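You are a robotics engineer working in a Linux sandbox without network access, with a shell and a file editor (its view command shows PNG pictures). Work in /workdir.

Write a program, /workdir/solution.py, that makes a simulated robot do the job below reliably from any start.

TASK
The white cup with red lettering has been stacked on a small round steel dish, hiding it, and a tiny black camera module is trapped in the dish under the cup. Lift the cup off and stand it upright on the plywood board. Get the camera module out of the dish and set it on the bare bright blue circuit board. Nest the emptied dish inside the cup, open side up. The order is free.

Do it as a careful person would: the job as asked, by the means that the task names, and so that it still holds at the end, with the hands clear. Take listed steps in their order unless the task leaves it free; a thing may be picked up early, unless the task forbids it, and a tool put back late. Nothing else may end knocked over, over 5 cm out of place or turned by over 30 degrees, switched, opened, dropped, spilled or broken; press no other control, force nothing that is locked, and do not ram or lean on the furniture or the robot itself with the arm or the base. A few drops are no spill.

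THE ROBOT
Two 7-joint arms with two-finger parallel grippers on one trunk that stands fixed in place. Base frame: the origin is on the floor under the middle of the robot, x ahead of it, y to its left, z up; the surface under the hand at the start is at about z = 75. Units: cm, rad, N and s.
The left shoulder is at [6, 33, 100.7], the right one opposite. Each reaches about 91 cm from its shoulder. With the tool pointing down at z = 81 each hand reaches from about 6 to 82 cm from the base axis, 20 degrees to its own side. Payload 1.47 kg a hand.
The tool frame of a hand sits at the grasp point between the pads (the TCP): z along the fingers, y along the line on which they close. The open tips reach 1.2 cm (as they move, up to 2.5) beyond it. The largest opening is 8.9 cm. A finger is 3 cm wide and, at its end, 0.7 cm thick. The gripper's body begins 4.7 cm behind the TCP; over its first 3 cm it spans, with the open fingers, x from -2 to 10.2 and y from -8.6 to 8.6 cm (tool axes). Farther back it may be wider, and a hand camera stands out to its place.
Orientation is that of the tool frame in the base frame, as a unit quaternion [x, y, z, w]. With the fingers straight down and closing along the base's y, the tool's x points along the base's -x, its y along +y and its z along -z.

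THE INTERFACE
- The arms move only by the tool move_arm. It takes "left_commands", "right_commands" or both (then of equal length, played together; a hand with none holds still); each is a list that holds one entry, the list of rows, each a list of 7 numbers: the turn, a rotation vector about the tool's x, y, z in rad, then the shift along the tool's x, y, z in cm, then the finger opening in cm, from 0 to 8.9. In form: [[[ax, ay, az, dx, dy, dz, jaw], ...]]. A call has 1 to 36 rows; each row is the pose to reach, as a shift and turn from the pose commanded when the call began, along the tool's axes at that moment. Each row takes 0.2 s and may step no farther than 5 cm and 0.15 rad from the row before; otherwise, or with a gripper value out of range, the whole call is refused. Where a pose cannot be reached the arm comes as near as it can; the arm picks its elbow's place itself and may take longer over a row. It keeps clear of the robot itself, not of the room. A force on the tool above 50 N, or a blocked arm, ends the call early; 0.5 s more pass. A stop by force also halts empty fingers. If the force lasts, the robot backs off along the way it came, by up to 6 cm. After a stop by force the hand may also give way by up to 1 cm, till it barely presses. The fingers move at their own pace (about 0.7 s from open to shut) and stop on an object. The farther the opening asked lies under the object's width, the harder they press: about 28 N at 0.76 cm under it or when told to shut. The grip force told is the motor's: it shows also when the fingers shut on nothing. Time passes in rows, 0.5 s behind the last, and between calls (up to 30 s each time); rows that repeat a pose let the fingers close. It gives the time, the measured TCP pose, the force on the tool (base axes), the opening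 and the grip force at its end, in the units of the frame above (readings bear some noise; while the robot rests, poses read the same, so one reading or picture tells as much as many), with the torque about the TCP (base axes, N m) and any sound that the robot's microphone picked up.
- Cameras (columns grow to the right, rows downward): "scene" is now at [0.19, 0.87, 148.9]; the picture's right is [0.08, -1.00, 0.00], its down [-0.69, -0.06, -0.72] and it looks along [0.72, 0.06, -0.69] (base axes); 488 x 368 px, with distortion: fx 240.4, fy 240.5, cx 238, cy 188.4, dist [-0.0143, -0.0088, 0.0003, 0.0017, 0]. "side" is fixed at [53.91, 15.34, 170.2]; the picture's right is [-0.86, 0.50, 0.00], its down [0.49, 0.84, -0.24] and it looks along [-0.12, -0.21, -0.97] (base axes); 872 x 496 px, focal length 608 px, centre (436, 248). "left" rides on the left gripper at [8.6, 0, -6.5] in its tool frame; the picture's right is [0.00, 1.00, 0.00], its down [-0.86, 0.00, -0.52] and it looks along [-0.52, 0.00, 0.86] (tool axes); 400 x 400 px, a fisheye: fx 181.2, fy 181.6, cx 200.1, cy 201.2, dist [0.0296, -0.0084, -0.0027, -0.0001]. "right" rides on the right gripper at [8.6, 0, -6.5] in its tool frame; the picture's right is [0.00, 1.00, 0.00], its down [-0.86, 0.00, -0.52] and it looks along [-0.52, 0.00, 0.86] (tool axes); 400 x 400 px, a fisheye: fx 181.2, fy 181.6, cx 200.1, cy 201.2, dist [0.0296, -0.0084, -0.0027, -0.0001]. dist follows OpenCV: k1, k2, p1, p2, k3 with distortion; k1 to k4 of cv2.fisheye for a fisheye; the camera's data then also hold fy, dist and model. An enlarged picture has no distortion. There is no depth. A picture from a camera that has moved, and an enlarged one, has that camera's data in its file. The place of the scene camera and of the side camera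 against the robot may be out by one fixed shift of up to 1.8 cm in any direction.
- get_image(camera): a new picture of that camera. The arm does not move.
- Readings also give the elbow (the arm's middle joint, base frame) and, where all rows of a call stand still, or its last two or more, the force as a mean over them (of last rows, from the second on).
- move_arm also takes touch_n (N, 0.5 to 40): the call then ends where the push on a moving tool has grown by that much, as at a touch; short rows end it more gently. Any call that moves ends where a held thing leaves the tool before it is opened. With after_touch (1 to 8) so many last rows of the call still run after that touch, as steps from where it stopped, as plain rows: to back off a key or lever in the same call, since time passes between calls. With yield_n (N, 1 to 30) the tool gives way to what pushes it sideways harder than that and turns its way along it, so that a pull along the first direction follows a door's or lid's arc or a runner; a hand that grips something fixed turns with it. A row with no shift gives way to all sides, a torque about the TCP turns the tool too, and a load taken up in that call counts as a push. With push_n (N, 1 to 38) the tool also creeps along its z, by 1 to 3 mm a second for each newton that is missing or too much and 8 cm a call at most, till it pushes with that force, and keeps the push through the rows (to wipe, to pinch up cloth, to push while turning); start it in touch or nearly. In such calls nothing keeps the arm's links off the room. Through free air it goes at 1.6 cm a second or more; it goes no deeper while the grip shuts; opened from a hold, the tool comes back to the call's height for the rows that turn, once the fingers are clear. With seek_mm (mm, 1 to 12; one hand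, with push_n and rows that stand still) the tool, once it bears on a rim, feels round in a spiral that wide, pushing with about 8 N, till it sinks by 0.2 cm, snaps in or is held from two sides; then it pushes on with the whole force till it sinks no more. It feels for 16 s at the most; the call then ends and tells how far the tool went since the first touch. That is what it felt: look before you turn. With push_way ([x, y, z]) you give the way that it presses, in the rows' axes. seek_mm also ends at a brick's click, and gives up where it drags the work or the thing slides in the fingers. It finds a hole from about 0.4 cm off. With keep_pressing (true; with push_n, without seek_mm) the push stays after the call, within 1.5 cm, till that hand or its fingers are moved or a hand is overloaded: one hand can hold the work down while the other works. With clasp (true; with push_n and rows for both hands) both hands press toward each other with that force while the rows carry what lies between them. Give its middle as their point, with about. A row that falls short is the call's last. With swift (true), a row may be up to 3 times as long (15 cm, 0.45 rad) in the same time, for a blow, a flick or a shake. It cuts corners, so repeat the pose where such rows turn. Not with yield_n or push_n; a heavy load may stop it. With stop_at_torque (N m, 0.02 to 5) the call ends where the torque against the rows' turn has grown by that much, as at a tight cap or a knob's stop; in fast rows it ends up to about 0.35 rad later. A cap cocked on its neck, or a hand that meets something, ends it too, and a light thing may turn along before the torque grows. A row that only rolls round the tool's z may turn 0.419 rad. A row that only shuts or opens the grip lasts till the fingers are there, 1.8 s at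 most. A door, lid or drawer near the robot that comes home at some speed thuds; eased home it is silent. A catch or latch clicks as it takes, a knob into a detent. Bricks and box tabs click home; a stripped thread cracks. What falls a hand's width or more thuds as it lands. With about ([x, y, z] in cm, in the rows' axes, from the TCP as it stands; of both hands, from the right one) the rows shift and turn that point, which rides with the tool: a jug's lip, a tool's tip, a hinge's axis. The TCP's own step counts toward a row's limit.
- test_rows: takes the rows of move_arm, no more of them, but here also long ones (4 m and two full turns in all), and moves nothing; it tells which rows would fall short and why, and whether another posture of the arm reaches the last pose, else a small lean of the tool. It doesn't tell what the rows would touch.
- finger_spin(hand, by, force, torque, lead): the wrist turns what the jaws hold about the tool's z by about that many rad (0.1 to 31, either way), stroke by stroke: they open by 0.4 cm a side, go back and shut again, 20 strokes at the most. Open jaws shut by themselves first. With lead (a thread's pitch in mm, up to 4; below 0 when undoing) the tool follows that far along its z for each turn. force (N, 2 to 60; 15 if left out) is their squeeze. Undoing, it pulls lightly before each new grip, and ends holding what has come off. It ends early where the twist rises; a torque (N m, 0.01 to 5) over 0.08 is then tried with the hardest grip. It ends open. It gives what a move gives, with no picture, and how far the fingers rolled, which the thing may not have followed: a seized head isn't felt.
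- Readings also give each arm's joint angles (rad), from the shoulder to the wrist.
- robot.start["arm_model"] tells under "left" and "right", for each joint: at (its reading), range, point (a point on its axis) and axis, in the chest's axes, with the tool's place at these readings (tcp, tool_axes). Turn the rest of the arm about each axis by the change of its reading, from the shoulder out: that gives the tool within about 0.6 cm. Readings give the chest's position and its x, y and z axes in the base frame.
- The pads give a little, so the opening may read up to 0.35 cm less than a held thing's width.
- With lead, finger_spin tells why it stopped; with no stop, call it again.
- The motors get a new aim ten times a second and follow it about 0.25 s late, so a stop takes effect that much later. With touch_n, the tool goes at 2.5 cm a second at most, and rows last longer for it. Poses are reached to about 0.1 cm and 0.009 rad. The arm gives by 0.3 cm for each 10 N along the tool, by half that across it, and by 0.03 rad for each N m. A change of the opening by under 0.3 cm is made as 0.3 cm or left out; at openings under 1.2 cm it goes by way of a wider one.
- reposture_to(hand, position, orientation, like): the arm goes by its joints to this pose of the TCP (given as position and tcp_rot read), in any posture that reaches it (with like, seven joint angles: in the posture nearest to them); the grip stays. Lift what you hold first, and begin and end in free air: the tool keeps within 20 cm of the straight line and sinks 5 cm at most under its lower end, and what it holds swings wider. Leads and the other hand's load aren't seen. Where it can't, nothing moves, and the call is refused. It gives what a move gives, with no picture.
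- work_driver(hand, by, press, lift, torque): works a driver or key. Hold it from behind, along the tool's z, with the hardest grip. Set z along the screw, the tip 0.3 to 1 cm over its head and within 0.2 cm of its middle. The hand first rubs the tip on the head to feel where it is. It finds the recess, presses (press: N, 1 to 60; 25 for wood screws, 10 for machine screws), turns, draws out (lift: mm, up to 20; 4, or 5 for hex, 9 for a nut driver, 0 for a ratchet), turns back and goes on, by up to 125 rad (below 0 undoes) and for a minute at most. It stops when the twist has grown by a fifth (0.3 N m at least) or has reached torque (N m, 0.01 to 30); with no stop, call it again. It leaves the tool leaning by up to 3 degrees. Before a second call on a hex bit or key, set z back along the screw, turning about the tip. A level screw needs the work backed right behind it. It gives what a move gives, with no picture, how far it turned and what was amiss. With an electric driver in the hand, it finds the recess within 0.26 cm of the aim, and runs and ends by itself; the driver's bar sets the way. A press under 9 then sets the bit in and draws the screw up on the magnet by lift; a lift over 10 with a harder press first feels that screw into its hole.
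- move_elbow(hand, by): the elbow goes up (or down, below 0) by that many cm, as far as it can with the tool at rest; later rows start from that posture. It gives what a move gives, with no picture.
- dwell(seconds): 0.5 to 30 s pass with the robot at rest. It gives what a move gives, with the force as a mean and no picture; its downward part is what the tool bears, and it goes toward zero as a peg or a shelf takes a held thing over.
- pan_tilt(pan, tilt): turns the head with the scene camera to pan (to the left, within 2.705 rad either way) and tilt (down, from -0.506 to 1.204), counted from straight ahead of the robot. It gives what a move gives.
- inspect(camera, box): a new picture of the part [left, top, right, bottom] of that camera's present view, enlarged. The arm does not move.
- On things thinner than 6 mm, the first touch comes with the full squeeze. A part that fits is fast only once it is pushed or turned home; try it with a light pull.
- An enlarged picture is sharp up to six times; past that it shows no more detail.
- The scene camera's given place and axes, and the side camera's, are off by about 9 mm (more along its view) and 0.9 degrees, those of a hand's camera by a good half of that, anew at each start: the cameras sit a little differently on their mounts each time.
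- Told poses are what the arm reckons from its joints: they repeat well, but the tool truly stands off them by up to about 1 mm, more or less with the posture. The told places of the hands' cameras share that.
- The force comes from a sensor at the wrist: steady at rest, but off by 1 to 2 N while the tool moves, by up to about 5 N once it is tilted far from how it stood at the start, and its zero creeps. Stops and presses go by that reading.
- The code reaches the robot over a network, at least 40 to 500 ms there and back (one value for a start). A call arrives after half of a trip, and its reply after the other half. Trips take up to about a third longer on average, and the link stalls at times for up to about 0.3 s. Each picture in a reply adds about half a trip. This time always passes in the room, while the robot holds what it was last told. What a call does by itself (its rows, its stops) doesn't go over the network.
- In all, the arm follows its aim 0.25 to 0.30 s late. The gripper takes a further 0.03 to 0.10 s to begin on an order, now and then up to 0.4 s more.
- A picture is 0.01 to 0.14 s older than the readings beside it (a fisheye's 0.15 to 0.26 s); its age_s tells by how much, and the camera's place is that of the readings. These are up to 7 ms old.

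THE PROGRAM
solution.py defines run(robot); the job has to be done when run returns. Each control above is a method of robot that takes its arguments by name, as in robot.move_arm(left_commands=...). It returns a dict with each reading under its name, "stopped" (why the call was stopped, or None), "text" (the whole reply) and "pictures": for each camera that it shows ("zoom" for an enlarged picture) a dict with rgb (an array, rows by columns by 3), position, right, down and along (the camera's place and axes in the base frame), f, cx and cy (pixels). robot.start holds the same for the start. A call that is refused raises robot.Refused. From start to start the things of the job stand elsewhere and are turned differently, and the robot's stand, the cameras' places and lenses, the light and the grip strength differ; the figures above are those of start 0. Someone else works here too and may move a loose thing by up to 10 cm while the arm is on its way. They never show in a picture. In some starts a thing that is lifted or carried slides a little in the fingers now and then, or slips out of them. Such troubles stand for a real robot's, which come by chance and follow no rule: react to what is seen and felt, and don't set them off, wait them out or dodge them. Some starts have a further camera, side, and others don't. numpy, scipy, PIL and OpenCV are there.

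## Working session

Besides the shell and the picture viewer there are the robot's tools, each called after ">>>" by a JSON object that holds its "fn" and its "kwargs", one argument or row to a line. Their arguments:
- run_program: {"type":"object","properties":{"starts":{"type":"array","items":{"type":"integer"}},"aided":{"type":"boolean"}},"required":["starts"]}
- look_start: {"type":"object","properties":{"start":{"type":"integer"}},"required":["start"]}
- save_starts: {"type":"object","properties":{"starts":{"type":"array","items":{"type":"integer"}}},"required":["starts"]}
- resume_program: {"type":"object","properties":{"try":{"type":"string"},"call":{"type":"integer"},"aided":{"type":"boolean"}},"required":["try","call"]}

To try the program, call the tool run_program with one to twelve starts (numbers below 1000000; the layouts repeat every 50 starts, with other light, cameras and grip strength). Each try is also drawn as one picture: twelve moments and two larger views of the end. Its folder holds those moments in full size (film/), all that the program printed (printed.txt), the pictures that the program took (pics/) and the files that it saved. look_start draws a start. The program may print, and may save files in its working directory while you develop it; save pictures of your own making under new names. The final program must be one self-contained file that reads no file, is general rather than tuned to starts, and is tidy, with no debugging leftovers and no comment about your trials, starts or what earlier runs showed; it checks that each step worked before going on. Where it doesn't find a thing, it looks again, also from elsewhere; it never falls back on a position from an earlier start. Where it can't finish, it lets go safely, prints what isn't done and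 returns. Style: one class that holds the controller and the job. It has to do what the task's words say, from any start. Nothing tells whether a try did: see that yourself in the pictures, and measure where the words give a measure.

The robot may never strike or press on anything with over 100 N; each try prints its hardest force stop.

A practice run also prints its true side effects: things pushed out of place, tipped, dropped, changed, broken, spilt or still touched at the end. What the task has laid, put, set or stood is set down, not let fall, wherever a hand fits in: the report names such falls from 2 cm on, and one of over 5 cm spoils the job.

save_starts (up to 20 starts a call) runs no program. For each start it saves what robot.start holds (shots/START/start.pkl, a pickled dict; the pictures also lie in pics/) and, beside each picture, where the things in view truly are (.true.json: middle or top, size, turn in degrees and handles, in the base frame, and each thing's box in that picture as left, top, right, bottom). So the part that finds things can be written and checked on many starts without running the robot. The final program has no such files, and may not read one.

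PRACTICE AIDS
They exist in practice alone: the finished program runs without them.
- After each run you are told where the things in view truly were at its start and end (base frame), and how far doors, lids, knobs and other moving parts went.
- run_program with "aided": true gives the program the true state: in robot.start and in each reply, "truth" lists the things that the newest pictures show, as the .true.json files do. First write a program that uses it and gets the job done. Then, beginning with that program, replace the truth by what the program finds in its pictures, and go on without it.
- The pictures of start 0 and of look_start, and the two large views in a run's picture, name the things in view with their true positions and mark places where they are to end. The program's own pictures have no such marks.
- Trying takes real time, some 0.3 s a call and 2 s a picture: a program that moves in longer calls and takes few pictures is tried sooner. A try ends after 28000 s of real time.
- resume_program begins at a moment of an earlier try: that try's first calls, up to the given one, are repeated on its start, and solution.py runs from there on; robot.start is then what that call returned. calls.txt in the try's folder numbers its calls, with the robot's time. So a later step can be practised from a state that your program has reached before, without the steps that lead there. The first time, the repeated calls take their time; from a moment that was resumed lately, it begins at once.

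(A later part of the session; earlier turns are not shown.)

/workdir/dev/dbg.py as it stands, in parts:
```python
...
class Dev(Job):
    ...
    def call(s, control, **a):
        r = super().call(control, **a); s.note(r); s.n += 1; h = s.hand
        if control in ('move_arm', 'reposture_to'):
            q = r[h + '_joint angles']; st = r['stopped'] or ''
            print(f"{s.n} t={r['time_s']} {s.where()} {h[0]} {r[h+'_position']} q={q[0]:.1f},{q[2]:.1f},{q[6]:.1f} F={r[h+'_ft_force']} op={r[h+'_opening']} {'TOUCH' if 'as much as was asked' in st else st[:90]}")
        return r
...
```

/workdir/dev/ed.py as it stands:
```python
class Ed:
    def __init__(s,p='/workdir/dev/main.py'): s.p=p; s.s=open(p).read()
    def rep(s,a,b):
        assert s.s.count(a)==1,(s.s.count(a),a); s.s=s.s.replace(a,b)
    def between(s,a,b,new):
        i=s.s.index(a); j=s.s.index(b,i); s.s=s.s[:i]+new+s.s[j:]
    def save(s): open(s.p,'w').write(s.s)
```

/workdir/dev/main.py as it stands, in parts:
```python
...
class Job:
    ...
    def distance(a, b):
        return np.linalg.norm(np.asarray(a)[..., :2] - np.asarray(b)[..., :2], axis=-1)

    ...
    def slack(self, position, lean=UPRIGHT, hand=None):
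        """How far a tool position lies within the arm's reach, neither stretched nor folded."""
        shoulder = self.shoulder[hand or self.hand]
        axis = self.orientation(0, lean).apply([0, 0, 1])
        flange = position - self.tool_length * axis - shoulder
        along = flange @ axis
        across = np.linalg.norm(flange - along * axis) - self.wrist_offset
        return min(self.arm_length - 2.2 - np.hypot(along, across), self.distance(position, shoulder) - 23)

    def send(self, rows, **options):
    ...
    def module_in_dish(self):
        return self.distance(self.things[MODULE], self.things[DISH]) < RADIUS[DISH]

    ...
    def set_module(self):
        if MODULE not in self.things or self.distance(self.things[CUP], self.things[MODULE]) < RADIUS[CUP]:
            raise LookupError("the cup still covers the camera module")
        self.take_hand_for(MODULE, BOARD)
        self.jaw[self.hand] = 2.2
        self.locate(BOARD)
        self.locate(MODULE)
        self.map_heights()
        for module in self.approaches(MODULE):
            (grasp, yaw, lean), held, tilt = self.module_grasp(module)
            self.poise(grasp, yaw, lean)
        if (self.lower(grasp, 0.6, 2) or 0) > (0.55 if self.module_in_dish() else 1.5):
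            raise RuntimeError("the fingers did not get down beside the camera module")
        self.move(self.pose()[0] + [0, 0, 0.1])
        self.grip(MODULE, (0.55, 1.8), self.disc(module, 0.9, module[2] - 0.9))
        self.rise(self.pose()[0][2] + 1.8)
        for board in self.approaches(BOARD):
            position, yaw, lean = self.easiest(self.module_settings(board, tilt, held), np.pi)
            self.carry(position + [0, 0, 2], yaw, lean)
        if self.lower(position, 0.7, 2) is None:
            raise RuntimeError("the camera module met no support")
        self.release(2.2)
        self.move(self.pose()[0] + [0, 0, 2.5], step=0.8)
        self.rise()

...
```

>>> {"fn": "run_program", "kwargs": {
  "starts": [809,813,826,708],
  "aided": true
}}

```text
start 809: the program ran to its end; ended at 348 s after 220 calls; force stops 0; side effects: none; picture: runs/021_start809/film.png
truly, at the start (base frame, cm): white tool cup middle [46.8, -12.0, 81.7], turned 90.0 degrees; plywood work board middle [37.2, 20.7, 75.4], turned -99.0 degrees; blue main board middle [49.8, 3.7, 75.1], turned -5.0 degrees; black board brush middle [55.5, 11.5, 75.8], turned 87.0 degrees
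truly, at the end (base frame, cm): white tool cup middle [37.2, 20.5, 81.2], turned 122.0 degrees; plywood work board middle [37.2, 20.7, 75.4], turned -99.0 degrees; camera module middle [50.0, 4.2, 75.6], turned 147.0 degrees; blue main board middle [49.8, 3.7, 75.1], turned -5.0 degrees; steel parts dish middle [46.8, -12.0, 75.7], turned 90.0 degrees; black board brush middle [55.5, 11.5, 75.8], turned 87.0 degrees; solder reel middle [64.0, 7.5, 76.3], turned 90.0 degrees; red screwdriver middle [57.5, 27.5, 75.6], turned 160.0 degrees; dark phone mid-frame middle [69.0, 24.5, 75.3], turned 82.0 degrees; small green sensor board middle [77.2, 16.2, 75.7], turned 100.0 degrees; phone battery middle [77.6, 10.6, 75.4], turned 88.0 degrees; opened white phone middle [77.8, 13.4, 75.3], turned 86.0 degrees; steel tweezers middle [34.7, -39.0, 75.4], turned 90.0 degrees; tweezers leg middle [35.3, -40.0, 75.4], turned to -0.0 degrees (shut 0.0, open 5.0); iron stand middle [78.3, -10.3, 79.2], turned 90.0 degrees; flux tin middle [80.1, 30.2, 76.7], turned 90.0 degrees
truly, parts that move: tweezers leg turns from 0 (shut) to 5 (open) degrees: -0 at the start, -0 to -0 on the way, -0 at the end; red main switch turns from -12 (shut) to 12 (open) degrees: 12 at the start, 12 to 12 on the way, 12 at the end
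NOTE grasp lens true 0 [46.8, -12.0, 75.8] d=0.15 tilts 0.00 0.00
Trouble the camera module is not in the fingers
NOTE grasp side true 90 [62.5, -11.2, 75.6] d=0.20 tilts 0.95 0.00
NOTE result True 6 [50.4, 4.2, 75.6] 167.2
NOTE grasp lens true 6 [50.4, 4.2, 75.6] d=0.14 tilts 0.00 0.00
Trouble the camera module is not in the fingers
NOTE grasp lens true 0 [56.3, -1.8, 75.4] d=0.22 tilts 0.00 0.00
NOTE result True 6 [49.9, 4.2, 75.6] 240.7
NOTE grasp lens true 6 [49.9, 4.2, 75.6] d=0.22 tilts 0.00 0.00
Trouble the camera module is not in the fingers
NOTE grasp lens true 0 [60.9, 14.6, 75.4] d=0.24 tilts 0.00 0.00
NOTE result True 6 [50.0, 4.2, 75.6] 347.1

start 813: the program ran to its end; ended at 556 s after 330 calls; force stops 0; side effects: none; picture: runs/021_start813/film.png
truly, at the start (base frame, cm): white tool cup middle [46.8, -12.0, 81.7], turned 90.0 degrees; plywood work board middle [36.1, 13.9, 75.4], turned 75.0 degrees; blue main board middle [56.2, -2.3, 75.1], turned -175.0 degrees; black board brush middle [55.5, 11.5, 75.8], turned 87.0 degrees; tweezers leg middle [35.3, -40.0, 75.4], turned to -0.0 degrees (shut 0.0, open 5.0); steel tweezers middle [34.7, -39.0, 75.4], turned 90.0 degrees; pale phone mid-frame middle [59.0, -28.0, 75.3], turned 95.0 degrees
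truly, at the end (base frame, cm): white tool cup middle [36.2, 13.8, 81.2], turned 119.0 degrees; plywood work board middle [36.1, 13.9, 75.4], turned 75.0 degrees; camera module middle [56.2, -2.7, 75.6], turned 55.0 degrees; blue main board middle [56.1, -2.2, 75.1], turned -175.0 degrees; steel parts dish middle [46.8, -12.0, 75.7], turned 89.0 degrees; black board brush middle [55.5, 11.5, 75.8], turned 87.0 degrees; solder reel middle [65.0, 8.1, 76.3], turned 92.0 degrees; red screwdriver middle [57.5, 27.5, 75.6], turned 160.0 degrees; dark phone mid-frame middle [69.0, 24.5, 75.3], turned 82.0 degrees; phone battery middle [77.6, 10.6, 75.4], turned 88.0 degrees; small green sensor board middle [77.2, 16.2, 75.7], turned 100.0 degrees; opened white phone middle [77.8, 13.4, 75.3], turned 86.0 degrees; iron stand middle [78.3, -10.3, 79.2], turned 90.0 degrees; brass wool middle [78.9, -10.3, 76.4], turned 90.0 degrees; steel tweezers middle [34.7, -39.0, 75.4], turned 90.0 degrees; tweezers leg middle [35.3, -40.0, 75.4], turned to -0.0 degrees (shut 0.0, open 5.0)
truly, parts that move: tweezers leg turns from 0 (shut) to 5 (open) degrees: -0 at the start, -0 to -0 on the way, -0 at the end
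NOTE grasp lens true 0 [46.8, -12.0, 75.8] d=0.08 tilts 0.00 0.00
Trouble the camera module is not in the fingers
NOTE grasp back true 180 [68.0, 0.2, 75.4] d=0.15 tilts 0.00 0.00
NOTE grasp side true 179 [56.4, -2.9, 75.5] d=0.11 tilts 0.00 0.95
NOTE grasp back true 180 [56.9, -2.7, 75.5] d=0.09 tilts 1.05 -0.45
NOTE grasp side true 90 [56.2, -2.8, 75.7] d=0.21 tilts 0.95 0.00
NOTE result True 0 [56.6, -2.8, 75.5] 299.9
NOTE grasp lens true 0 [56.6, -2.8, 75.5] d=0.17 tilts 0.00 0.00
Trouble the camera module is not in the fingers
NOTE grasp back true 180 [60.4, 4.5, 75.4] d=0.14 tilts 1.05 -0.45
NOTE grasp side true 90 [55.9, -2.9, 75.8] d=0.08 tilts 0.95 0.00
NOTE result True 6 [56.6, -2.7, 75.6] 437.1
NOTE grasp lens true 6 [56.6, -2.7, 75.6] d=0.17 tilts 0.00 0.00
Trouble the camera module is not in the fingers
NOTE grasp side true 90 [35.6, -18.9, 75.6] d=0.11 tilts 0.00 0.95
Trouble: the camera module is not in the fingers.
NOTE grasp lens true 0 [52.0, -2.1, 75.4] d=0.14 tilts 0.00 0.00
NOTE result True 6 [56.2, -2.7, 75.6] 554.7

start 826: the program ran to its end; ended at 450 s after 231 calls; force stops 0; side effects: camera module tipped; pressed on wallx- with the arm or base; picture: runs/021_start826/film.png
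truly, at the start (base frame, cm): white tool cup middle [46.8, -12.0, 81.7], turned 90.0 degrees; plywood work board middle [35.7, 17.5, 75.4], turned -44.0 degrees; blue main board middle [55.6, -4.1, 75.1], turned -85.0 degrees
truly, at the end (base frame, cm): white tool cup middle [35.8, 17.6, 81.2], turned 123.0 degrees; plywood work board middle [35.7, 17.5, 75.4], turned -44.0 degrees; camera module middle [43.3, -10.2, 75.4], turned 58.0 degrees; blue main board middle [55.6, -4.1, 75.1], turned -85.0 degrees; steel parts dish middle [47.1, -12.0, 75.7], turned 90.0 degrees; pale phone mid-frame middle [59.0, -28.0, 75.3], turned 95.0 degrees; solder reel middle [64.0, 7.5, 76.3], turned 90.0 degrees; black board brush middle [55.5, 11.5, 75.8], turned 87.0 degrees; iron stand middle [78.3, -10.3, 79.2], turned 90.0 degrees; phone battery middle [77.6, 10.6, 75.4], turned 88.0 degrees; tip sponge middle [83.9, -10.3, 76.0]; red screwdriver middle [57.5, 27.5, 75.6], turned 160.0 degrees; opened white phone middle [77.8, 13.4, 75.3], turned 86.0 degrees; dark phone mid-frame middle [69.0, 24.5, 75.3], turned 82.0 degrees
truly, parts that move: tweezers leg turns from 0 (shut) to 5 (open) degrees: -0 at the start, -0 to -0 on the way, -0 at the end; phone louder key slides from 0 (shut) to 1 (open) mm: -0 at the start, -0 to -0 on the way, -0 at the end
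 the fingers missed the camera module.
NOTE grasp back true 180 [43.3, -10.2, 75.4] d=0.04 tilts 0.00 0.00
Trouble: the fingers missed the camera module.
NOTE grasp back true 180 [43.3, -10.2, 75.4] d=0.09 tilts 1.05 -0.45
Trouble: stopped in row 4 (right hand): the arm was blocked; the commanded pose is now the measured one.
Traceback (most recent call last):
  File "solution.py", line 985, in attempt
    action()
    ~~~~~~^^
  File "solution.py", line 886, in set_module
    self.poise(grasp, yaw, lean)
    ~~~~~~~~~~^^^^^^^^^^^^^^^^^^
  File "solution.py", line 703, in poise
    self.travel(position + [0, 0, max(2.2, self.intrusion(position, yaw, lean).max() + 0.5)], yaw, lean)
    ~~~~~~~~~~~^^^^^^^^^^^^^^^^^^^^^^^^^^^^^^^^^^^^^^^^^^^^^^^^^^^^^^^^^^^^^^^^^^^^^^^^^^^^^^^^^^^^^^^^^
  File "solution.py", line 212, in travel
    self.settle(position, yaw, lean, step)
    ~~~~~~~~~~~^^^^^^^^^^^^^^^^^^^^^^^^^^^
  File "solution.py", line 179, in settle
    self.move(position, yaw, lean, step)
    ~~~~~~~~~^^^^^^^^^^^^^^^^^^^^^^^^^^^
  File "solution.py", line 169, in move
    touched = self.send(rows + rows[-1:] * 2 * last, **options)
  File "solution.py", line 1032, in send
    return super().send(rows, **o)
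           ~~~~~~~~~~~~^^^^^^^^^^^
  File "solution.py", line 152, in send
    raise RuntimeError(stopped)
RuntimeError: stopped in row 4 (right hand): the arm was blocked; the commanded pose is now the measured one

During handling of the above exception, another exception occurred:

Traceback (most recent call last):
  File "solution.py", line 1066, in run
    try: job(s)
         ~~~^^^
  File "solution.py", line 1093, in job
    ok = s.attempt(s.set_module, s.check_module); t = s.truth['camera module']
  File "solution.py", line 988, in attempt
    self.let_go()
    ~~~~~~~~~~~^^
  File "solution.py", line 763, in let_go
    self.rise()
    ~~~~~~~~~^^
  File "solution.py", line 186, in rise
    self.move(np.r_[position[:2], z], step=1.5 if self.load else 4.0)
    ~~~~~~~~~^^^^^^^^^^^^^^^^^^^^^^^^^^^^^^^^^^^^^^^^^^^^^^^^^^^^^^^^
  File "solution.py", line 169, in move
    touched = self.send(rows + rows[-1:] * 2 * last, **options)
  File "solution.py", line 1032, in send
    return super().send(rows, **o)
           ~~~~~~~~~~~~^^^^^^^^^^^
  File "solution.py", line 152, in send
    raise RuntimeError(stopped)
RuntimeError: stopped in row 2 (right hand): the arm was blocked (forearm on something outside); the commanded pose is now the measured one

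start 708: the program ran to its end; ended at 374 s after 193 calls; force stops 0; side effects: none; picture: runs/021_start708/film.png
truly, at the start (base frame, cm): white tool cup middle [41.8, -17.0, 81.7], turned 90.0 degrees; plywood work board middle [36.1, 30.1, 75.4], turned -78.0 degrees; blue main board middle [56.1, -5.5, 75.1], turned -82.0 degrees; black board brush middle [50.5, 6.5, 75.8], turned 87.0 degrees; pale phone mid-frame middle [54.0, -33.0, 75.3], turned 95.0 degrees; solder reel middle [59.0, 2.5, 76.3], turned 90.0 degrees; red screwdriver middle [52.5, 22.5, 75.6], turned 160.0 degrees; tweezers leg middle [30.3, -45.0, 75.4], turned to -0.0 degrees (shut 0.0, open 5.0); steel tweezers middle [29.7, -44.0, 75.4], turned 90.0 degrees; iron stand middle [73.3, -15.3, 79.2], turned 90.0 degrees
truly, at the end (base frame, cm): white tool cup middle [35.9, 30.2, 81.2], turned 137.0 degrees; plywood work board middle [36.1, 30.1, 75.4], turned -78.0 degrees; camera module middle [55.9, -6.3, 75.6], turned 177.0 degrees; blue main board middle [56.0, -5.5, 75.1], turned -82.0 degrees; steel parts dish middle [41.8, -17.0, 75.7], turned 90.0 degrees; solder reel middle [59.0, 2.5, 76.3], turned 90.0 degrees; black board brush middle [50.5, 6.5, 75.8], turned 87.0 degrees; phone battery middle [72.6, 5.6, 75.4], turned 88.0 degrees; red screwdriver middle [52.5, 22.5, 75.6], turned 160.0 degrees; dark phone mid-frame middle [64.0, 19.5, 75.3], turned 82.0 degrees; small green sensor board middle [72.2, 11.2, 75.7], turned 100.0 degrees; opened white phone middle [72.8, 8.4, 75.3], turned 86.0 degrees; iron stand middle [73.3, -15.3, 79.2], turned 90.0 degrees; black antenna board middle [80.9, -6.9, 75.1], turned 93.0 degrees; flux tin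 middle [75.1, 25.2, 76.7], turned 90.0 degrees; tip sponge middle [78.9, -15.3, 76.0]
truly, parts that move: tweezers leg turns from 0 (shut) to 5 (open) degrees: -0 at the start, -0 to -0 on the way, -0 at the end; phone quieter key slides from 0 (shut) to 1 (open) mm: -0 at the start, -0 to -0 on the way, -0 at the end
NOTE grasp lens true 0 [41.8, -17.0, 75.8] d=0.22 tilts 0.00 0.00
Trouble the camera module is not in the fingers
NOTE grasp lens true 0 [42.7, -6.7, 75.4] d=0.21 tilts 0.00 0.00
NOTE result True 0 [56.5, -5.6, 75.5] 191.4
NOTE grasp lens true 0 [56.5, -5.6, 75.5] d=0.27 tilts 0.00 0.00
Trouble the camera module is not in the fingers
NOTE grasp lens true 0 [49.1, -6.6, 75.4] d=0.18 tilts 0.00 0.00
NOTE result True 6 [56.5, -5.5, 75.6] 274.7
NOTE grasp lens true 6 [56.5, -5.5, 75.6] d=0.19 tilts 0.00 0.00
Trouble the camera module is not in the fingers
NOTE grasp back true 180 [48.9, -9.0, 75.4] d=0.14 tilts 1.05 -0.45
NOTE result True 4 [55.9, -6.3, 75.6] 369.8
```

```bash
cd /workdir && grep -n "NOTE\|Trouble" runs/021_start826/log.txt | cut -c1-150; grep -B12 -A3 "arm was blocked" runs/021_start826/log.txt | cut -c1-220 | head -40; grep -n "truth solder" -B6 -A2 runs/021_start813/log.txt | cut -c1-200
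```

```text
59:NOTE grasp lens true 0 [46.8, -12.0, 75.8] d=0.14 tilts 0.00 0.00
79:Trouble the camera module is not in the fingers
90:NOTE grasp lens true 0 [49.9, -4.1, 75.4] d=0.13 tilts 0.00 0.00
99:Trouble: the fingers missed the camera module.
115:NOTE grasp lens true 0 [44.5, 3.8, 75.4] d=0.11 tilts 0.00 0.00
139:NOTE result True 7 [56.3, -4.1, 75.6] 221.9
145:NOTE grasp lens true 7 [56.3, -4.1, 75.6] d=0.13 tilts 0.00 0.00
164:Trouble the camera module is not in the fingers
175:NOTE grasp back true 180 [43.3, -10.2, 75.4] d=0.07 tilts 1.05 -0.45
183:Trouble: the fingers missed the camera module.
192:NOTE grasp back true 180 [43.3, -10.2, 75.4] d=0.08 tilts 1.05 -0.45
200:Trouble: the fingers missed the camera module.
209:NOTE grasp back true 180 [43.3, -10.2, 75.4] d=0.08 tilts 1.05 -0.45
217:Trouble: the fingers missed the camera module.
226:NOTE grasp back true 180 [43.3, -10.2, 75.4] d=0.09 tilts 1.05 -0.45
230:Trouble: stopped in row 3 (right hand): the arm was blocked; the commanded pose is now the measured one.
240:NOTE grasp back true 180 [43.3, -10.2, 75.4] d=0.12 tilts 1.05 -0.45
248:Trouble: the fingers missed the camera module.
257:NOTE grasp back true 180 [43.3, -10.2, 75.4] d=0.04 tilts 0.00 0.00
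265:Trouble: the fingers missed the camera module.
274:NOTE grasp back true 180 [43.3, -10.2, 75.4] d=0.09 tilts 1.05 -0.45
278:Trouble: stopped in row 4 (right hand): the arm was blocked; the commanded pose is now the measured one.
Trouble: the fingers missed the camera module.
182 t=349.2 job/let_go/rise r [44.5, -10.94, 95.01] q=0.4,-0.2,-2.6 F=[0.8, 0.0, -0.6] op=2.2 
183 t=354.4 job/set_module/locate/sight/hover/travel r [53.42, -12.38, 95.0] q=0.8,-0.4,-1.0 F=[-0.1, 0.4, -0.3] op=2.2 
   SPOT job/set_module/locate/sight blue board 0.60 [55.67 -4.13 75.3   0.1 ] #55
   SPOT job/set_module/locate/measure blue board 0.63 [55.73 -4.13 75.3   0.1 ] #56
186 t=357.9 job/set_module/locate/sight/hover/travel r [41.28, -18.57, 94.99] q=0.9,-0.5,-0.8 F=[0.0, 0.3, -0.2] op=2.2 
   SPOT job/set_module/locate/sight camera module 0.72 [ 43.43 -10.24  75.9    0.94] #57
   SPOT job/set_module/locate/measure camera module 0.81 [ 43.38 -10.24  75.9    1.05] #58
   MAP 1.6 s
NOTE grasp back true 180 [43.3, -10.2, 75.4] d=0.09 tilts 1.05 -0.45
189 t=365.1 job/set_module/poise/travel r [42.75, -11.31, 94.96] q=1.5,-1.2,-1.2 F=[0.2, -0.2, -1.0] op=2.2 
190 t=366.6 job/set_module/poise/travel/raise_elbow r [42.78, -11.29, 95.01] q=1.6,-1.1,-1.5 F=[0.3, -0.1, -1.1] op=2.2 
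191 t=367.9 job/set_module/poise/travel/settle r [42.89, -11.44, 91.21] q=1.7,-1.3,-1.6 F=[0.3, -0.1, -0.9] op=2.2 stopped in row 3 (right hand): the arm was blocked; the commanded pose is now the measured
Trouble: stopped in row 3 (right hand): the arm was blocked; the commanded pose is now the measured one.
192 t=369.4 job/let_go/rise r [42.95, -11.48, 95.03] q=1.5,-1.1,-1.5 F=[0.4, 0.0, -1.1] op=2.2 
193 t=372.8 job/set_module/locate/sight/hover/travel r [53.41, -12.42, 94.98] q=1.0,-0.6,-1.0 F=[-0.2, 0.2, -0.2] op=2.2 
194 t=374.6 job/set_module/locate/sight/hover/travel/raise_elbow r [53.41, -12.47, 94.98] q=0.4,0.0,-0.9 F=[0.0, 0.4, -0.2] op=2.2 
--
Trouble: the fingers missed the camera module.
221 t=427.8 job/let_go/rise r [43.28, -10.29, 94.99] q=0.5,0.0,1.1 F=[-0.1, 0.2, -0.1] op=2.2 
222 t=432.2 job/set_module/locate/sight/hover/travel r [53.5, -12.44, 94.96] q=0.4,0.0,-0.9 F=[0.0, 0.3, -0.2] op=2.2 
   SPOT job/set_module/locate/sight blue board 0.60 [55.58 -4.14 75.3   0.1 ] #67
   SPOT job/set_module/locate/measure blue board 0.64 [55.69 -4.14 75.3   0.1 ] #68
225 t=435.7 job/set_module/locate/sight/hover/travel r [41.17, -18.62, 94.95] q=0.4,0.0,-0.9 F=[0.0, 0.3, -0.1] op=2.2 
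   SPOT job/set_module/locate/sight camera module 0.72 [ 43.35 -10.24  75.9    0.94] #69
   SPOT job/set_module/locate/measure camera module 0.81 [ 43.38 -10.24  75.9    1.05] #70
   MAP 1.8 s
NOTE grasp back true 180 [43.3, -10.2, 75.4] d=0.09 tilts 1.05 -0.45
228 t=443.1 job/set_module/poise/travel r [42.75, -11.31, 94.97] q=1.3,-0.9,-2.3 F=[0.3, -0.3, -1.0] op=2.2 
229 t=445.2 job/set_module/poise/travel/raise_elbow r [42.79, -11.31, 94.93] q=1.6,-1.1,-1.7 F=[0.5, -0.4, -1.1] op=2.2 
230 t=448.1 job/set_module/poise/travel/settle r [43.46, -11.25, 89.92] q=1.8,-1.4,-1.8 F=[0.8, -0.3, -0.7] op=2.2 stopped in row 4 (right hand): the arm was blocked; the commanded pose is now the measured
Trouble: stopped in row 4 (right hand): the arm was blocked; the commanded pose is now the measured one.
231 t=450.0 job/let_go/rise r [43.66, -10.25, 89.8] q=1.9,-1.4,-1.8 F=[0.7, -0.4, -1.2] op=2.2 stopped in row 2 (right hand): the arm was blocked (forearm on something outside); the com
Traceback (most recent call last):
  File "solution.py", line 985, in attempt
    action()
--
    self.settle(position, yaw, lean, step)
    ~~~~~~~~~~~^^^^^^^^^^^^^^^^^^^^^^^^^^^
  File "solution.py", line 179, in settle
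```

View /workdir/runs/021_start826/film.png

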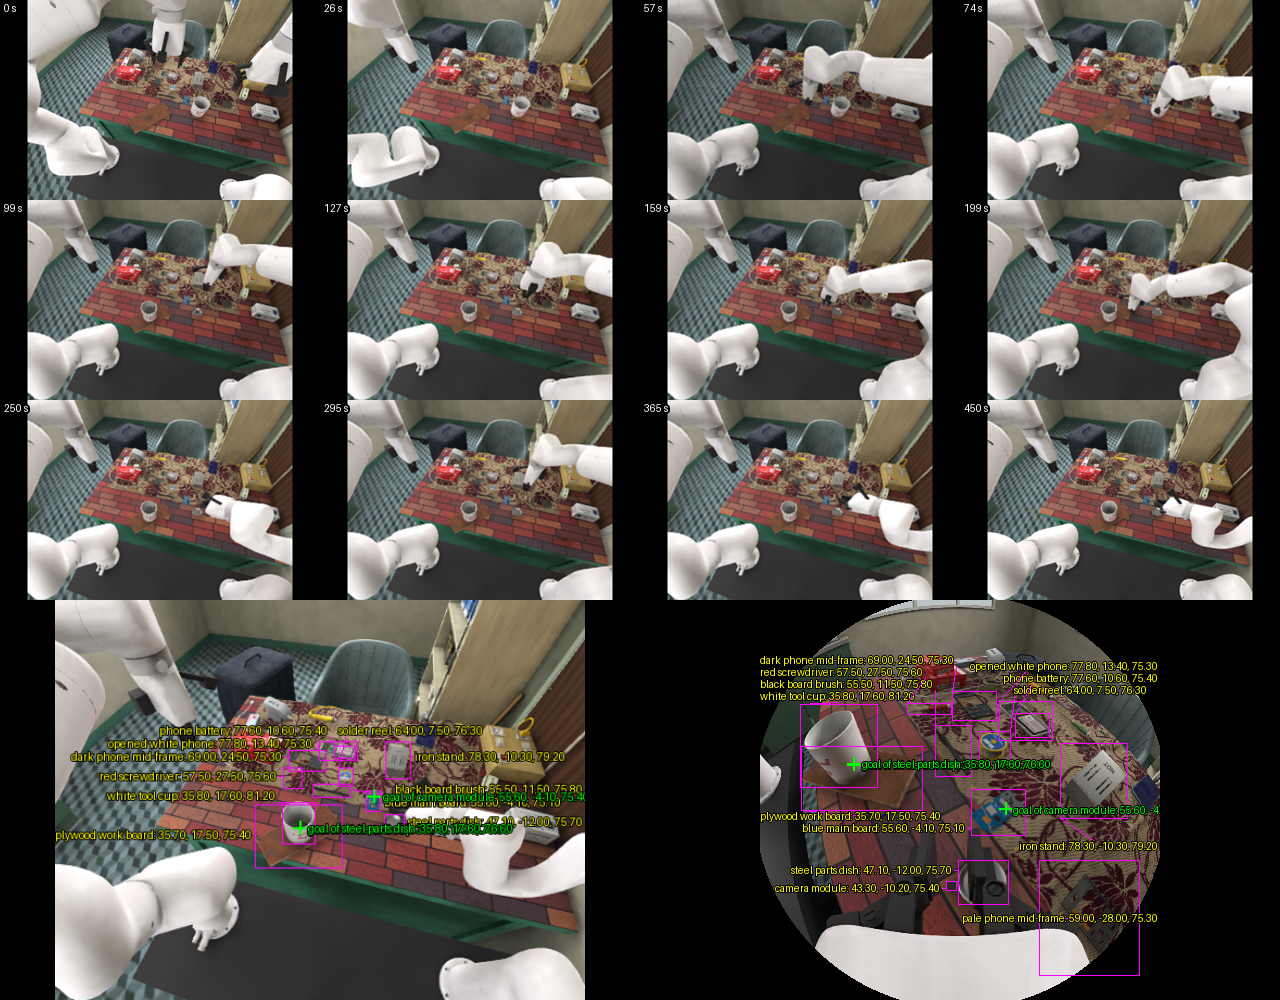

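```bash
cd /workdir && cat > e_f.py <<'E'
import sys; sys.path.insert(0,'dev')
from ed import Ed
e=Ed()
e.rep('''        return min(self.arm_length - 2.2 - np.hypot(along, across), self.distance(position, shoulder) - 23)
''','''        return min(self.arm_length - 2.2 - np.hypot(along, across), np.hypot(*flange[:2]) - 23 - 10 * np.hypot(*lean))
''')
e.rep("(0.55 if self.module_in_dish() else 1.5)","(0.55 if self.module_in_dish() else 1.1)")
e.save()
s=open('dev/dbg.py').read()
s=s.replace("F={r[h+'_ft_force']}","e={r[h+'_elbow'][1]:.0f} F={r[h+'_ft_force']}")
open('dev/dbg.py','w').write(s)
E
python e_f.py; cat dev/main.py dev/dbg.py > solution.py
```

```text
(no output)
```

>>> {"fn": "run_program", "kwargs": {
  "starts": [102,739,741,710,720,734,747,830,824,833,822,838]
}}

```text
start 102: the program ran to its end; ended at 203 s after 125 calls; force stops 0; side effects: none; picture: runs/022_start102/film.png
truly, at the start (base frame, cm): white tool cup middle [46.8, -12.0, 81.7], turned 90.0 degrees; plywood work board middle [38.8, 28.7, 75.4], turned 81.0 degrees; blue main board middle [50.8, -22.9, 75.1], turned -2.0 degrees; black board brush middle [55.5, 11.5, 75.8], turned 87.0 degrees
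truly, at the end (base frame, cm): white tool cup middle [38.7, 28.6, 81.2], turned 128.0 degrees; plywood work board middle [38.8, 28.7, 75.4], turned 81.0 degrees; camera module middle [50.8, -22.6, 75.6], turned 103.0 degrees; blue main board middle [50.8, -22.9, 75.1], turned -2.0 degrees; steel parts dish middle [38.0, 28.5, 77.0], turned 131.0 degrees; steel tweezers middle [34.7, -39.0, 75.4], turned 90.0 degrees; tweezers leg middle [35.3, -40.0, 75.4], turned to -0.0 degrees (shut 0.0, open 5.0); white adaptor box middle [56.5, -55.0, 78.0], turned 86.0 degrees
truly, parts that move: tweezers leg turns from 0 (shut) to 5 (open) degrees: -0 at the start, -0 to -0 on the way, -0 at the end; red main switch turns from -12 (shut) to 12 (open) degrees: 12 at the start, 12 to 12 on the way, 12 at the end
Done.

start 739: the program ran to its end; ended at 628 s after 369 calls; force stops 0; side effects: none; picture: runs/022_start739/film.png
truly, at the start (base frame, cm): white tool cup middle [41.8, -17.0, 81.7], turned 90.0 degrees; plywood work board middle [31.6, 26.2, 75.4], turned 141.0 degrees; blue main board middle [73.1, -5.3, 75.1], turned 165.0 degrees; steel parts dish middle [41.8, -17.0, 75.7], turned 90.0 degrees; black board brush middle [50.5, 6.5, 75.8], turned 87.0 degrees; red screwdriver middle [52.5, 22.5, 75.6], turned 160.0 degrees; solder reel middle [59.0, 2.5, 76.3], turned 90.0 degrees; pale phone mid-frame middle [54.0, -33.0, 75.3], turned 95.0 degrees; tweezers leg middle [30.3, -45.0, 75.4], turned to -0.0 degrees (shut 0.0, open 5.0); steel tweezers middle [29.7, -44.0, 75.4], turned 90.0 degrees; dark phone mid-frame middle [64.0, 19.5, 75.3], turned 82.0 degrees
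truly, at the end (base frame, cm): white tool cup middle [31.7, 26.4, 81.2], turned 127.0 degrees; plywood work board middle [31.6, 26.2, 75.4], turned 141.0 degrees; camera module middle [73.0, -5.8, 75.5], turned 157.0 degrees; blue main board middle [73.1, -5.3, 75.1], turned 165.0 degrees; steel parts dish middle [31.1, 26.2, 77.0], turned 43.0 degrees; tweezers leg middle [30.3, -45.0, 75.4], turned to -0.0 degrees (shut 0.0, open 5.0); steel tweezers middle [29.7, -44.0, 75.4], turned 90.0 degrees; red glue box middle [62.5, 41.0, 81.0], turned 95.0 degrees; white adaptor box middle [51.5, -60.0, 78.0], turned 86.0 degrees; pale phone mid-frame middle [54.0, -33.0, 75.3], turned 95.0 degrees
truly, parts that move: tweezers leg turns from 0 (shut) to 5 (open) degrees: -0 at the start, -0 to -0 on the way, -0 at the end; phone louder key slides from 0 (shut) to 1 (open) mm: -0 at the start, -0 to -0 on the way, -0 at the end; near board screw turns from 0 (shut) to 360 (open) degrees: 0 at the start, 0 to 0 on the way, 0 at the end; far board screw turns from 0 (shut) to 360 (open) degrees: 0 at the start, 0 to 0 on the way, 0 at the end; phone power key slides from 0 (shut) to 1 (open) mm: -0 at the start, -0 to -0 on the way, -0 at the end
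Trouble: the fingers missed the camera module.
Trouble: the fingers missed the camera module.
Trouble: the fingers missed the camera module.
Trouble: the fingers missed the camera module.
Trouble: the fingers missed the camera module.
Trouble: the fingers missed the camera module.
Trouble: the fingers missed the camera module.
Trouble: the fingers missed the camera module.
Trouble: the fingers missed the camera module.
Trouble: the fingers missed the camera module.
Trouble: the fingers missed the camera module.
Trouble: the fingers missed the camera module.
Trouble: the fingers missed the camera module.
Trouble: the fingers missed the camera module.
Trouble: the fingers missed the camera module.
Not done: the camera module on the blue board.

start 741: the program ran to its end; ended at 193 s after 121 calls; force stops 0; side effects: none; picture: runs/022_start741/film.png
truly, at the start (base frame, cm): white tool cup middle [46.8, -17.0, 81.7], turned 90.0 degrees; plywood work board middle [32.5, 2.0, 75.4], turned -101.0 degrees; blue main board middle [73.6, -22.7, 75.1], turned 86.0 degrees; tweezers leg middle [35.3, -45.0, 75.4], turned to -0.0 degrees (shut 0.0, open 5.0); steel tweezers middle [34.7, -44.0, 75.4], turned 90.0 degrees; pale phone mid-frame middle [59.0, -33.0, 75.3], turned 95.0 degrees; black board brush middle [55.5, 6.5, 75.8], turned 87.0 degrees; white adaptor box middle [56.5, -60.0, 78.0], turned 86.0 degrees
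truly, at the end (base frame, cm): white tool cup middle [32.4, 1.8, 81.2], turned 150.0 degrees; plywood work board middle [32.5, 2.0, 75.4], turned -101.0 degrees; blue main board middle [73.5, -22.6, 75.1], turned 85.0 degrees; steel parts dish middle [31.9, 1.6, 77.0], turned 120.0 degrees; steel tweezers middle [34.7, -44.0, 75.4], turned 90.0 degrees; tweezers leg middle [35.3, -45.0, 75.4], turned to -0.0 degrees (shut 0.0, open 5.0); white adaptor box middle [56.5, -60.0, 78.0], turned 86.0 degrees
truly, parts that move: tweezers leg turns from 0 (shut) to 5 (open) degrees: -0 at the start, -0 to -0 on the way, -0 at the end; phone louder key slides from 0 (shut) to 1 (open) mm: -0 at the start, -0 to -0 on the way, -0 at the end; red main switch turns from -12 (shut) to 12 (open) degrees: 12 at the start, 12 to 12 on the way, 12 at the end; right socket switch turns from -12 (shut) to 12 (open) degrees: -12 at the start, -12 to -12 on the way, -12 at the end
Done.

start 710: the program ran to its end; ended at 186 s after 117 calls; force stops 0; side effects: none; picture: runs/022_start710/film.png
truly, at the start (base frame, cm): white tool cup middle [51.8, -12.0, 81.7], turned 90.0 degrees; plywood work board middle [40.8, 9.1, 75.4], turned -171.0 degrees; blue main board middle [41.2, -5.5, 75.1], turned 40.0 degrees; steel tweezers middle [39.7, -39.0, 75.4], turned 90.0 degrees; tweezers leg middle [40.3, -40.0, 75.4], turned to -0.0 degrees (shut 0.0, open 5.0); black board brush middle [60.5, 11.5, 75.8], turned 87.0 degrees; solder reel middle [69.0, 7.5, 76.3], turned 90.0 degrees
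truly, at the end (base frame, cm): white tool cup middle [40.8, 9.1, 81.2], turned 116.0 degrees; plywood work board middle [40.8, 9.1, 75.4], turned -171.0 degrees; camera module middle [40.9, -5.2, 75.5], turned 128.0 degrees; blue main board middle [41.2, -5.4, 75.1], turned 40.0 degrees; steel parts dish middle [40.4, 8.9, 77.0], turned 116.0 degrees; steel tweezers middle [39.7, -39.0, 75.4], turned 90.0 degrees; tweezers leg middle [40.3, -40.0, 75.4], turned to -0.0 degrees (shut 0.0, open 5.0)
truly, parts that move: tweezers leg turns from 0 (shut) to 5 (open) degrees: -0 at the start, -0 to -0 on the way, -0 at the end
Done.

start 720: the program ran to its end; ended at 356 s after 214 calls; force stops 0; side effects: none; picture: runs/022_start720/film.png
truly, at the start (base frame, cm): white tool cup middle [51.8, -12.0, 81.7], turned 90.0 degrees; plywood work board middle [47.9, 9.5, 75.4], turned -82.0 degrees; blue main board middle [81.3, 3.2, 75.3], turned -92.0 degrees; steel tweezers middle [39.7, -39.0, 75.4], turned 90.0 degrees; tweezers leg middle [40.3, -40.0, 75.4], turned to -0.0 degrees (shut 0.0, open 5.0); black board brush middle [60.5, 11.5, 75.8], turned 87.0 degrees
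truly, at the end (base frame, cm): white tool cup middle [48.1, 9.4, 81.2], turned 111.0 degrees; plywood work board middle [47.9, 9.5, 75.4], turned -82.0 degrees; camera module middle [81.7, 3.2, 75.6], turned 68.0 degrees; blue main board middle [81.3, 3.2, 75.3], turned -92.0 degrees; steel parts dish middle [47.5, 9.6, 77.0], turned 43.0 degrees; steel tweezers middle [39.7, -39.0, 75.4], turned 90.0 degrees; tweezers leg middle [40.3, -40.0, 75.4], turned to -0.0 degrees (shut 0.0, open 5.0)
truly, parts that move: tweezers leg turns from 0 (shut) to 5 (open) degrees: -0 at the start, -0 to -0 on the way, -0 at the end; far board screw turns from 0 (shut) to 360 (open) degrees: 0 at the start, 0 to 0 on the way, 0 at the end; near board screw turns from 0 (shut) to 360 (open) degrees: 0 at the start, 0 to 0 on the way, 0 at the end
Trouble: the camera module is nowhere to be seen.
Trouble: the dish is not in the fingers.
Trouble: the camera module is nowhere to be seen.
Not done: the camera module on the blue board.

start 734: the program ran to its end; ended at 653 s after 417 calls; force stops 0; side effects: none; picture: runs/022_start734/film.png
truly, at the start (base frame, cm): white tool cup middle [46.8, -12.0, 81.7], turned 90.0 degrees; plywood work board middle [36.0, 4.4, 75.4], turned -92.0 degrees; blue main board middle [79.2, 2.7, 75.2], turned -99.0 degrees; steel tweezers middle [34.7, -39.0, 75.4], turned 90.0 degrees; tweezers leg middle [35.3, -40.0, 75.4], turned to -0.0 degrees (shut 0.0, open 5.0); black board brush middle [55.5, 11.5, 75.8], turned 87.0 degrees
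truly, at the end (base frame, cm): white tool cup middle [36.0, 4.2, 81.2], turned 113.0 degrees; plywood work board middle [36.0, 4.4, 75.4], turned -92.0 degrees; camera module middle [79.6, 2.5, 75.5], turned 157.0 degrees; blue main board middle [79.2, 2.7, 75.1], turned -99.0 degrees; steel parts dish middle [35.4, 4.5, 77.0], turned 99.0 degrees; steel tweezers middle [34.7, -39.0, 75.4], turned 90.0 degrees; tweezers leg middle [35.3, -40.0, 75.4], turned to -0.0 degrees (shut 0.0, open 5.0); white adaptor box middle [56.5, -55.0, 78.0], turned 86.0 degrees
truly, parts that move: tweezers leg turns from 0 (shut) to 5 (open) degrees: -0 at the start, -0 to -0 on the way, -0 at the end; phone louder key slides from 0 (shut) to 1 (open) mm: -0 at the start, -0 to -0 on the way, -0 at the end; near board screw turns from 0 (shut) to 360 (open) degrees: 0 at the start, 0 to 0 on the way, 0 at the end; far board screw turns from 0 (shut) to 360 (open) degrees: 0 at the start, 0 to 0 on the way, 0 at the end; speaker power key slides from 0 (shut) to 1 (open) mm: -0 at the start, -0 to -0 on the way, -0 at the end; phone power key slides from 0 (shut) to 1 (open) mm: -0 at the start, -0 to -0 on the way, -0 at the end; phone quieter key slides from 0 (shut) to 1 (open) mm: -0 at the start, -0 to -0 on the way, -0 at the end
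Trouble: the fingers missed the camera module.
Trouble: the fingers missed the camera module.
Trouble: the fingers missed the camera module.
Trouble: the camera module is nowhere to be seen.
Trouble: the camera module is nowhere to be seen.
Not done: the camera module on the blue board.

start 747: the program ran to its end; ended at 193 s after 126 calls; force stops 0; side effects: none; picture: runs/022_start747/film.png
truly, at the start (base frame, cm): white tool cup middle [41.8, -7.0, 81.7], turned 90.0 degrees; plywood work board middle [32.8, 36.4, 75.4], turned -107.0 degrees; blue main board middle [31.3, 0.0, 75.1], turned -93.0 degrees; black board brush middle [50.5, 16.5, 75.8], turned 87.0 degrees; solder reel middle [59.0, 12.5, 76.3], turned 90.0 degrees; red screwdriver middle [52.5, 32.5, 75.6], turned 160.0 degrees
truly, at the end (base frame, cm): white tool cup middle [32.9, 36.6, 81.2], turned 146.0 degrees; plywood work board middle [32.8, 36.4, 75.4], turned -107.0 degrees; camera module middle [31.4, -0.2, 75.6], turned 136.0 degrees; blue main board middle [31.3, 0.0, 75.1], turned -93.0 degrees; steel parts dish middle [32.3, 36.2, 77.0], turned 148.0 degrees; tweezers leg middle [30.3, -35.0, 75.4], turned to -0.0 degrees (shut 0.0, open 5.0); steel tweezers middle [29.7, -34.0, 75.4], turned 90.0 degrees; white adaptor box middle [51.5, -50.0, 78.0], turned 86.0 degrees; red glue box middle [62.5, 51.0, 81.0], turned 95.0 degrees; red screwdriver middle [52.5, 32.5, 75.6], turned 160.0 degrees
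truly, parts that move: tweezers leg turns from 0 (shut) to 5 (open) degrees: -0 at the start, -0 to -0 on the way, -0 at the end; red main switch turns from -12 (shut) to 12 (open) degrees: 12 at the start, 12 to 12 on the way, 12 at the end; phone quieter key slides from 0 (shut) to 1 (open) mm: -0 at the start, -0 to -0 on the way, -0 at the end
Trouble: the camera module is not in the fingers.
Done.

start 830: the program ran to its end; ended at 237 s after 138 calls; force stops 0; side effects: none; picture: runs/022_start830/film.png
truly, at the start (base frame, cm): white tool cup middle [51.8, -17.0, 81.7], turned 90.0 degrees; plywood work board middle [43.6, 29.5, 75.4], turned 122.0 degrees; blue main board middle [83.9, -5.0, 75.1], turned -177.0 degrees
truly, at the end (base frame, cm): white tool cup middle [43.4, 29.6, 81.2], turned 133.0 degrees; plywood work board middle [43.6, 29.5, 75.4], turned 122.0 degrees; blue main board middle [83.9, -5.0, 75.1], turned -177.0 degrees; steel parts dish middle [43.0, 29.6, 77.0], turned 134.0 degrees; steel tweezers middle [39.7, -44.0, 75.4], turned 90.0 degrees; tweezers leg middle [40.3, -45.0, 75.4], turned to -0.0 degrees (shut 0.0, open 5.0)
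truly, parts that move: tweezers leg turns from 0 (shut) to 5 (open) degrees: -0 at the start, -0 to -0 on the way, -0 at the end; phone louder key slides from 0 (shut) to 1 (open) mm: -0 at the start, -0 to -0 on the way, -0 at the end; phone quieter key slides from 0 (shut) to 1 (open) mm: -0 at the start, -0 to -0 on the way, -0 at the end
Done.

start 824: the program ran to its end; ended at 226 s after 124 calls; force stops 0; side effects: none; picture: runs/022_start824/film.png
truly, at the start (base frame, cm): white tool cup middle [41.8, -12.0, 81.7], turned 90.0 degrees; plywood work board middle [30.5, 24.7, 75.4], turned 97.0 degrees; blue main board middle [71.8, -1.7, 75.1], turned 99.0 degrees; black board brush middle [50.5, 11.5, 75.8], turned 87.0 degrees; pale phone mid-frame middle [54.0, -28.0, 75.3], turned 95.0 degrees; tweezers leg middle [30.3, -40.0, 75.4], turned to -0.0 degrees (shut 0.0, open 5.0); steel tweezers middle [29.7, -39.0, 75.4], turned 90.0 degrees
truly, at the end (base frame, cm): white tool cup middle [30.7, 24.6, 81.2], turned 127.0 degrees; plywood work board middle [30.5, 24.7, 75.4], turned 97.0 degrees; blue main board middle [71.7, -1.7, 75.1], turned 99.0 degrees; steel parts dish middle [30.2, 24.2, 77.0], turned 160.0 degrees; tweezers leg middle [30.3, -40.0, 75.4], turned to -0.0 degrees (shut 0.0, open 5.0); steel tweezers middle [29.7, -39.0, 75.4], turned 90.0 degrees; white adaptor box middle [51.5, -55.0, 78.0], turned 86.0 degrees; red glue box middle [62.5, 46.0, 81.0], turned 95.0 degrees; pale phone mid-frame middle [54.0, -28.0, 75.3], turned 95.0 degrees; red screwdriver middle [52.5, 27.5, 75.6], turned 160.0 degrees
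truly, parts that move: tweezers leg turns from 0 (shut) to 5 (open) degrees: -0 at the start, -0 to -0 on the way, -0 at the end; phone louder key slides from 0 (shut) to 1 (open) mm: -0 at the start, -0 to -0 on the way, -0 at the end; phone quieter key slides from 0 (shut) to 1 (open) mm: -0 at the start, -0 to -0 on the way, -0 at the end
Done.

start 833: the program ran to its end; ended at 191 s after 127 calls; force stops 0; side effects: none; picture: runs/022_start833/film.png
truly, at the start (base frame, cm): white tool cup middle [41.8, -17.0, 81.7], turned 90.0 degrees; plywood work board middle [27.4, -3.2, 75.4], turned -76.0 degrees; blue main board middle [41.6, -6.9, 75.1], turned -145.0 degrees; black board brush middle [50.5, 6.5, 75.8], turned 87.0 degrees; solder reel middle [59.0, 2.5, 76.3], turned 90.0 degrees; tweezers leg middle [30.3, -45.0, 75.4], turned to -0.0 degrees (shut 0.0, open 5.0); steel tweezers middle [29.7, -44.0, 75.4], turned 90.0 degrees; red screwdriver middle [52.5, 22.5, 75.6], turned 160.0 degrees; pale phone mid-frame middle [54.0, -33.0, 75.3], turned 95.0 degrees; dark phone mid-frame middle [64.0, 19.5, 75.3], turned 82.0 degrees
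truly, at the end (base frame, cm): white tool cup middle [27.4, -3.2, 81.2], turned 120.0 degrees; plywood work board middle [27.4, -3.2, 75.4], turned -76.0 degrees; camera module middle [42.0, -7.5, 75.5], turned 126.0 degrees; blue main board middle [41.8, -7.1, 75.1], turned -145.0 degrees; steel parts dish middle [27.0, -3.4, 77.0], turned 124.0 degrees; tweezers leg middle [30.3, -45.0, 75.4], turned to -0.0 degrees (shut 0.0, open 5.0); steel tweezers middle [29.7, -44.0, 75.4], turned 90.0 degrees; red glue box middle [62.5, 41.0, 81.0], turned 95.0 degrees; white adaptor box middle [51.5, -60.0, 78.0], turned 86.0 degrees; pale phone mid-frame middle [54.0, -33.0, 75.3], turned 95.0 degrees
truly, parts that move: tweezers leg turns from 0 (shut) to 5 (open) degrees: -0 at the start, -0 to -0 on the way, -0 at the end; phone power key slides from 0 (shut) to 1 (open) mm: -0 at the start, -0 to -0 on the way, -0 at the end
Done.

start 822: the program ran to its end; ended at 228 s after 126 calls; force stops 0; side effects: none; picture: runs/022_start822/film.png
truly, at the start (base frame, cm): white tool cup middle [46.8, -12.0, 81.7], turned 90.0 degrees; plywood work board middle [35.1, 29.0, 75.4], turned 112.0 degrees; blue main board middle [55.9, -9.8, 75.1], turned -160.0 degrees; black board brush middle [55.5, 11.5, 75.8], turned 87.0 degrees; solder reel middle [64.0, 7.5, 76.3], turned 90.0 degrees; red screwdriver middle [57.5, 27.5, 75.6], turned 160.0 degrees
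truly, at the end (base frame, cm): white tool cup middle [35.0, 29.0, 81.2], turned 130.0 degrees; plywood work board middle [35.1, 29.0, 75.4], turned 112.0 degrees; camera module middle [56.1, -10.4, 75.6], turned 114.0 degrees; blue main board middle [55.9, -9.8, 75.1], turned -160.0 degrees; steel parts dish middle [34.5, 28.9, 77.0], turned 130.0 degrees; steel tweezers middle [34.7, -39.0, 75.4], turned 90.0 degrees; tweezers leg middle [35.3, -40.0, 75.4], turned to -0.0 degrees (shut 0.0, open 5.0); white adaptor box middle [56.5, -55.0, 78.0], turned 86.0 degrees
truly, parts that move: tweezers leg turns from 0 (shut) to 5 (open) degrees: -0 at the start, -0 to -0 on the way, -0 at the end
Done.

start 838: the program ran to its end; ended at 211 s after 124 calls; force stops 0; side effects: none; picture: runs/022_start838/film.png
truly, at the start (base frame, cm): white tool cup middle [46.8, -7.0, 81.7], turned 90.0 degrees; plywood work board middle [37.0, 27.8, 75.4], turned -73.0 degrees; blue main board middle [64.9, 3.8, 75.1], turned -5.0 degrees; black board brush middle [55.5, 16.5, 75.8], turned 87.0 degrees
truly, at the end (base frame, cm): white tool cup middle [36.9, 27.7, 81.2], turned 126.0 degrees; plywood work board middle [37.0, 27.8, 75.4], turned -73.0 degrees; blue main board middle [64.9, 3.9, 75.1], turned -5.0 degrees; steel parts dish middle [36.5, 27.5, 77.0], turned 126.0 degrees; steel tweezers middle [34.7, -34.0, 75.4], turned 90.0 degrees; tweezers leg middle [35.3, -35.0, 75.4], turned to -0.0 degrees (shut 0.0, open 5.0); white adaptor box middle [56.5, -50.0, 78.0], turned 86.0 degrees
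truly, parts that move: tweezers leg turns from 0 (shut) to 5 (open) degrees: -0 at the start, -0 to -0 on the way, -0 at the end; red main switch turns from -12 (shut) to 12 (open) degrees: 12 at the start, 12 to 12 on the way, 12 at the end
Done.
```

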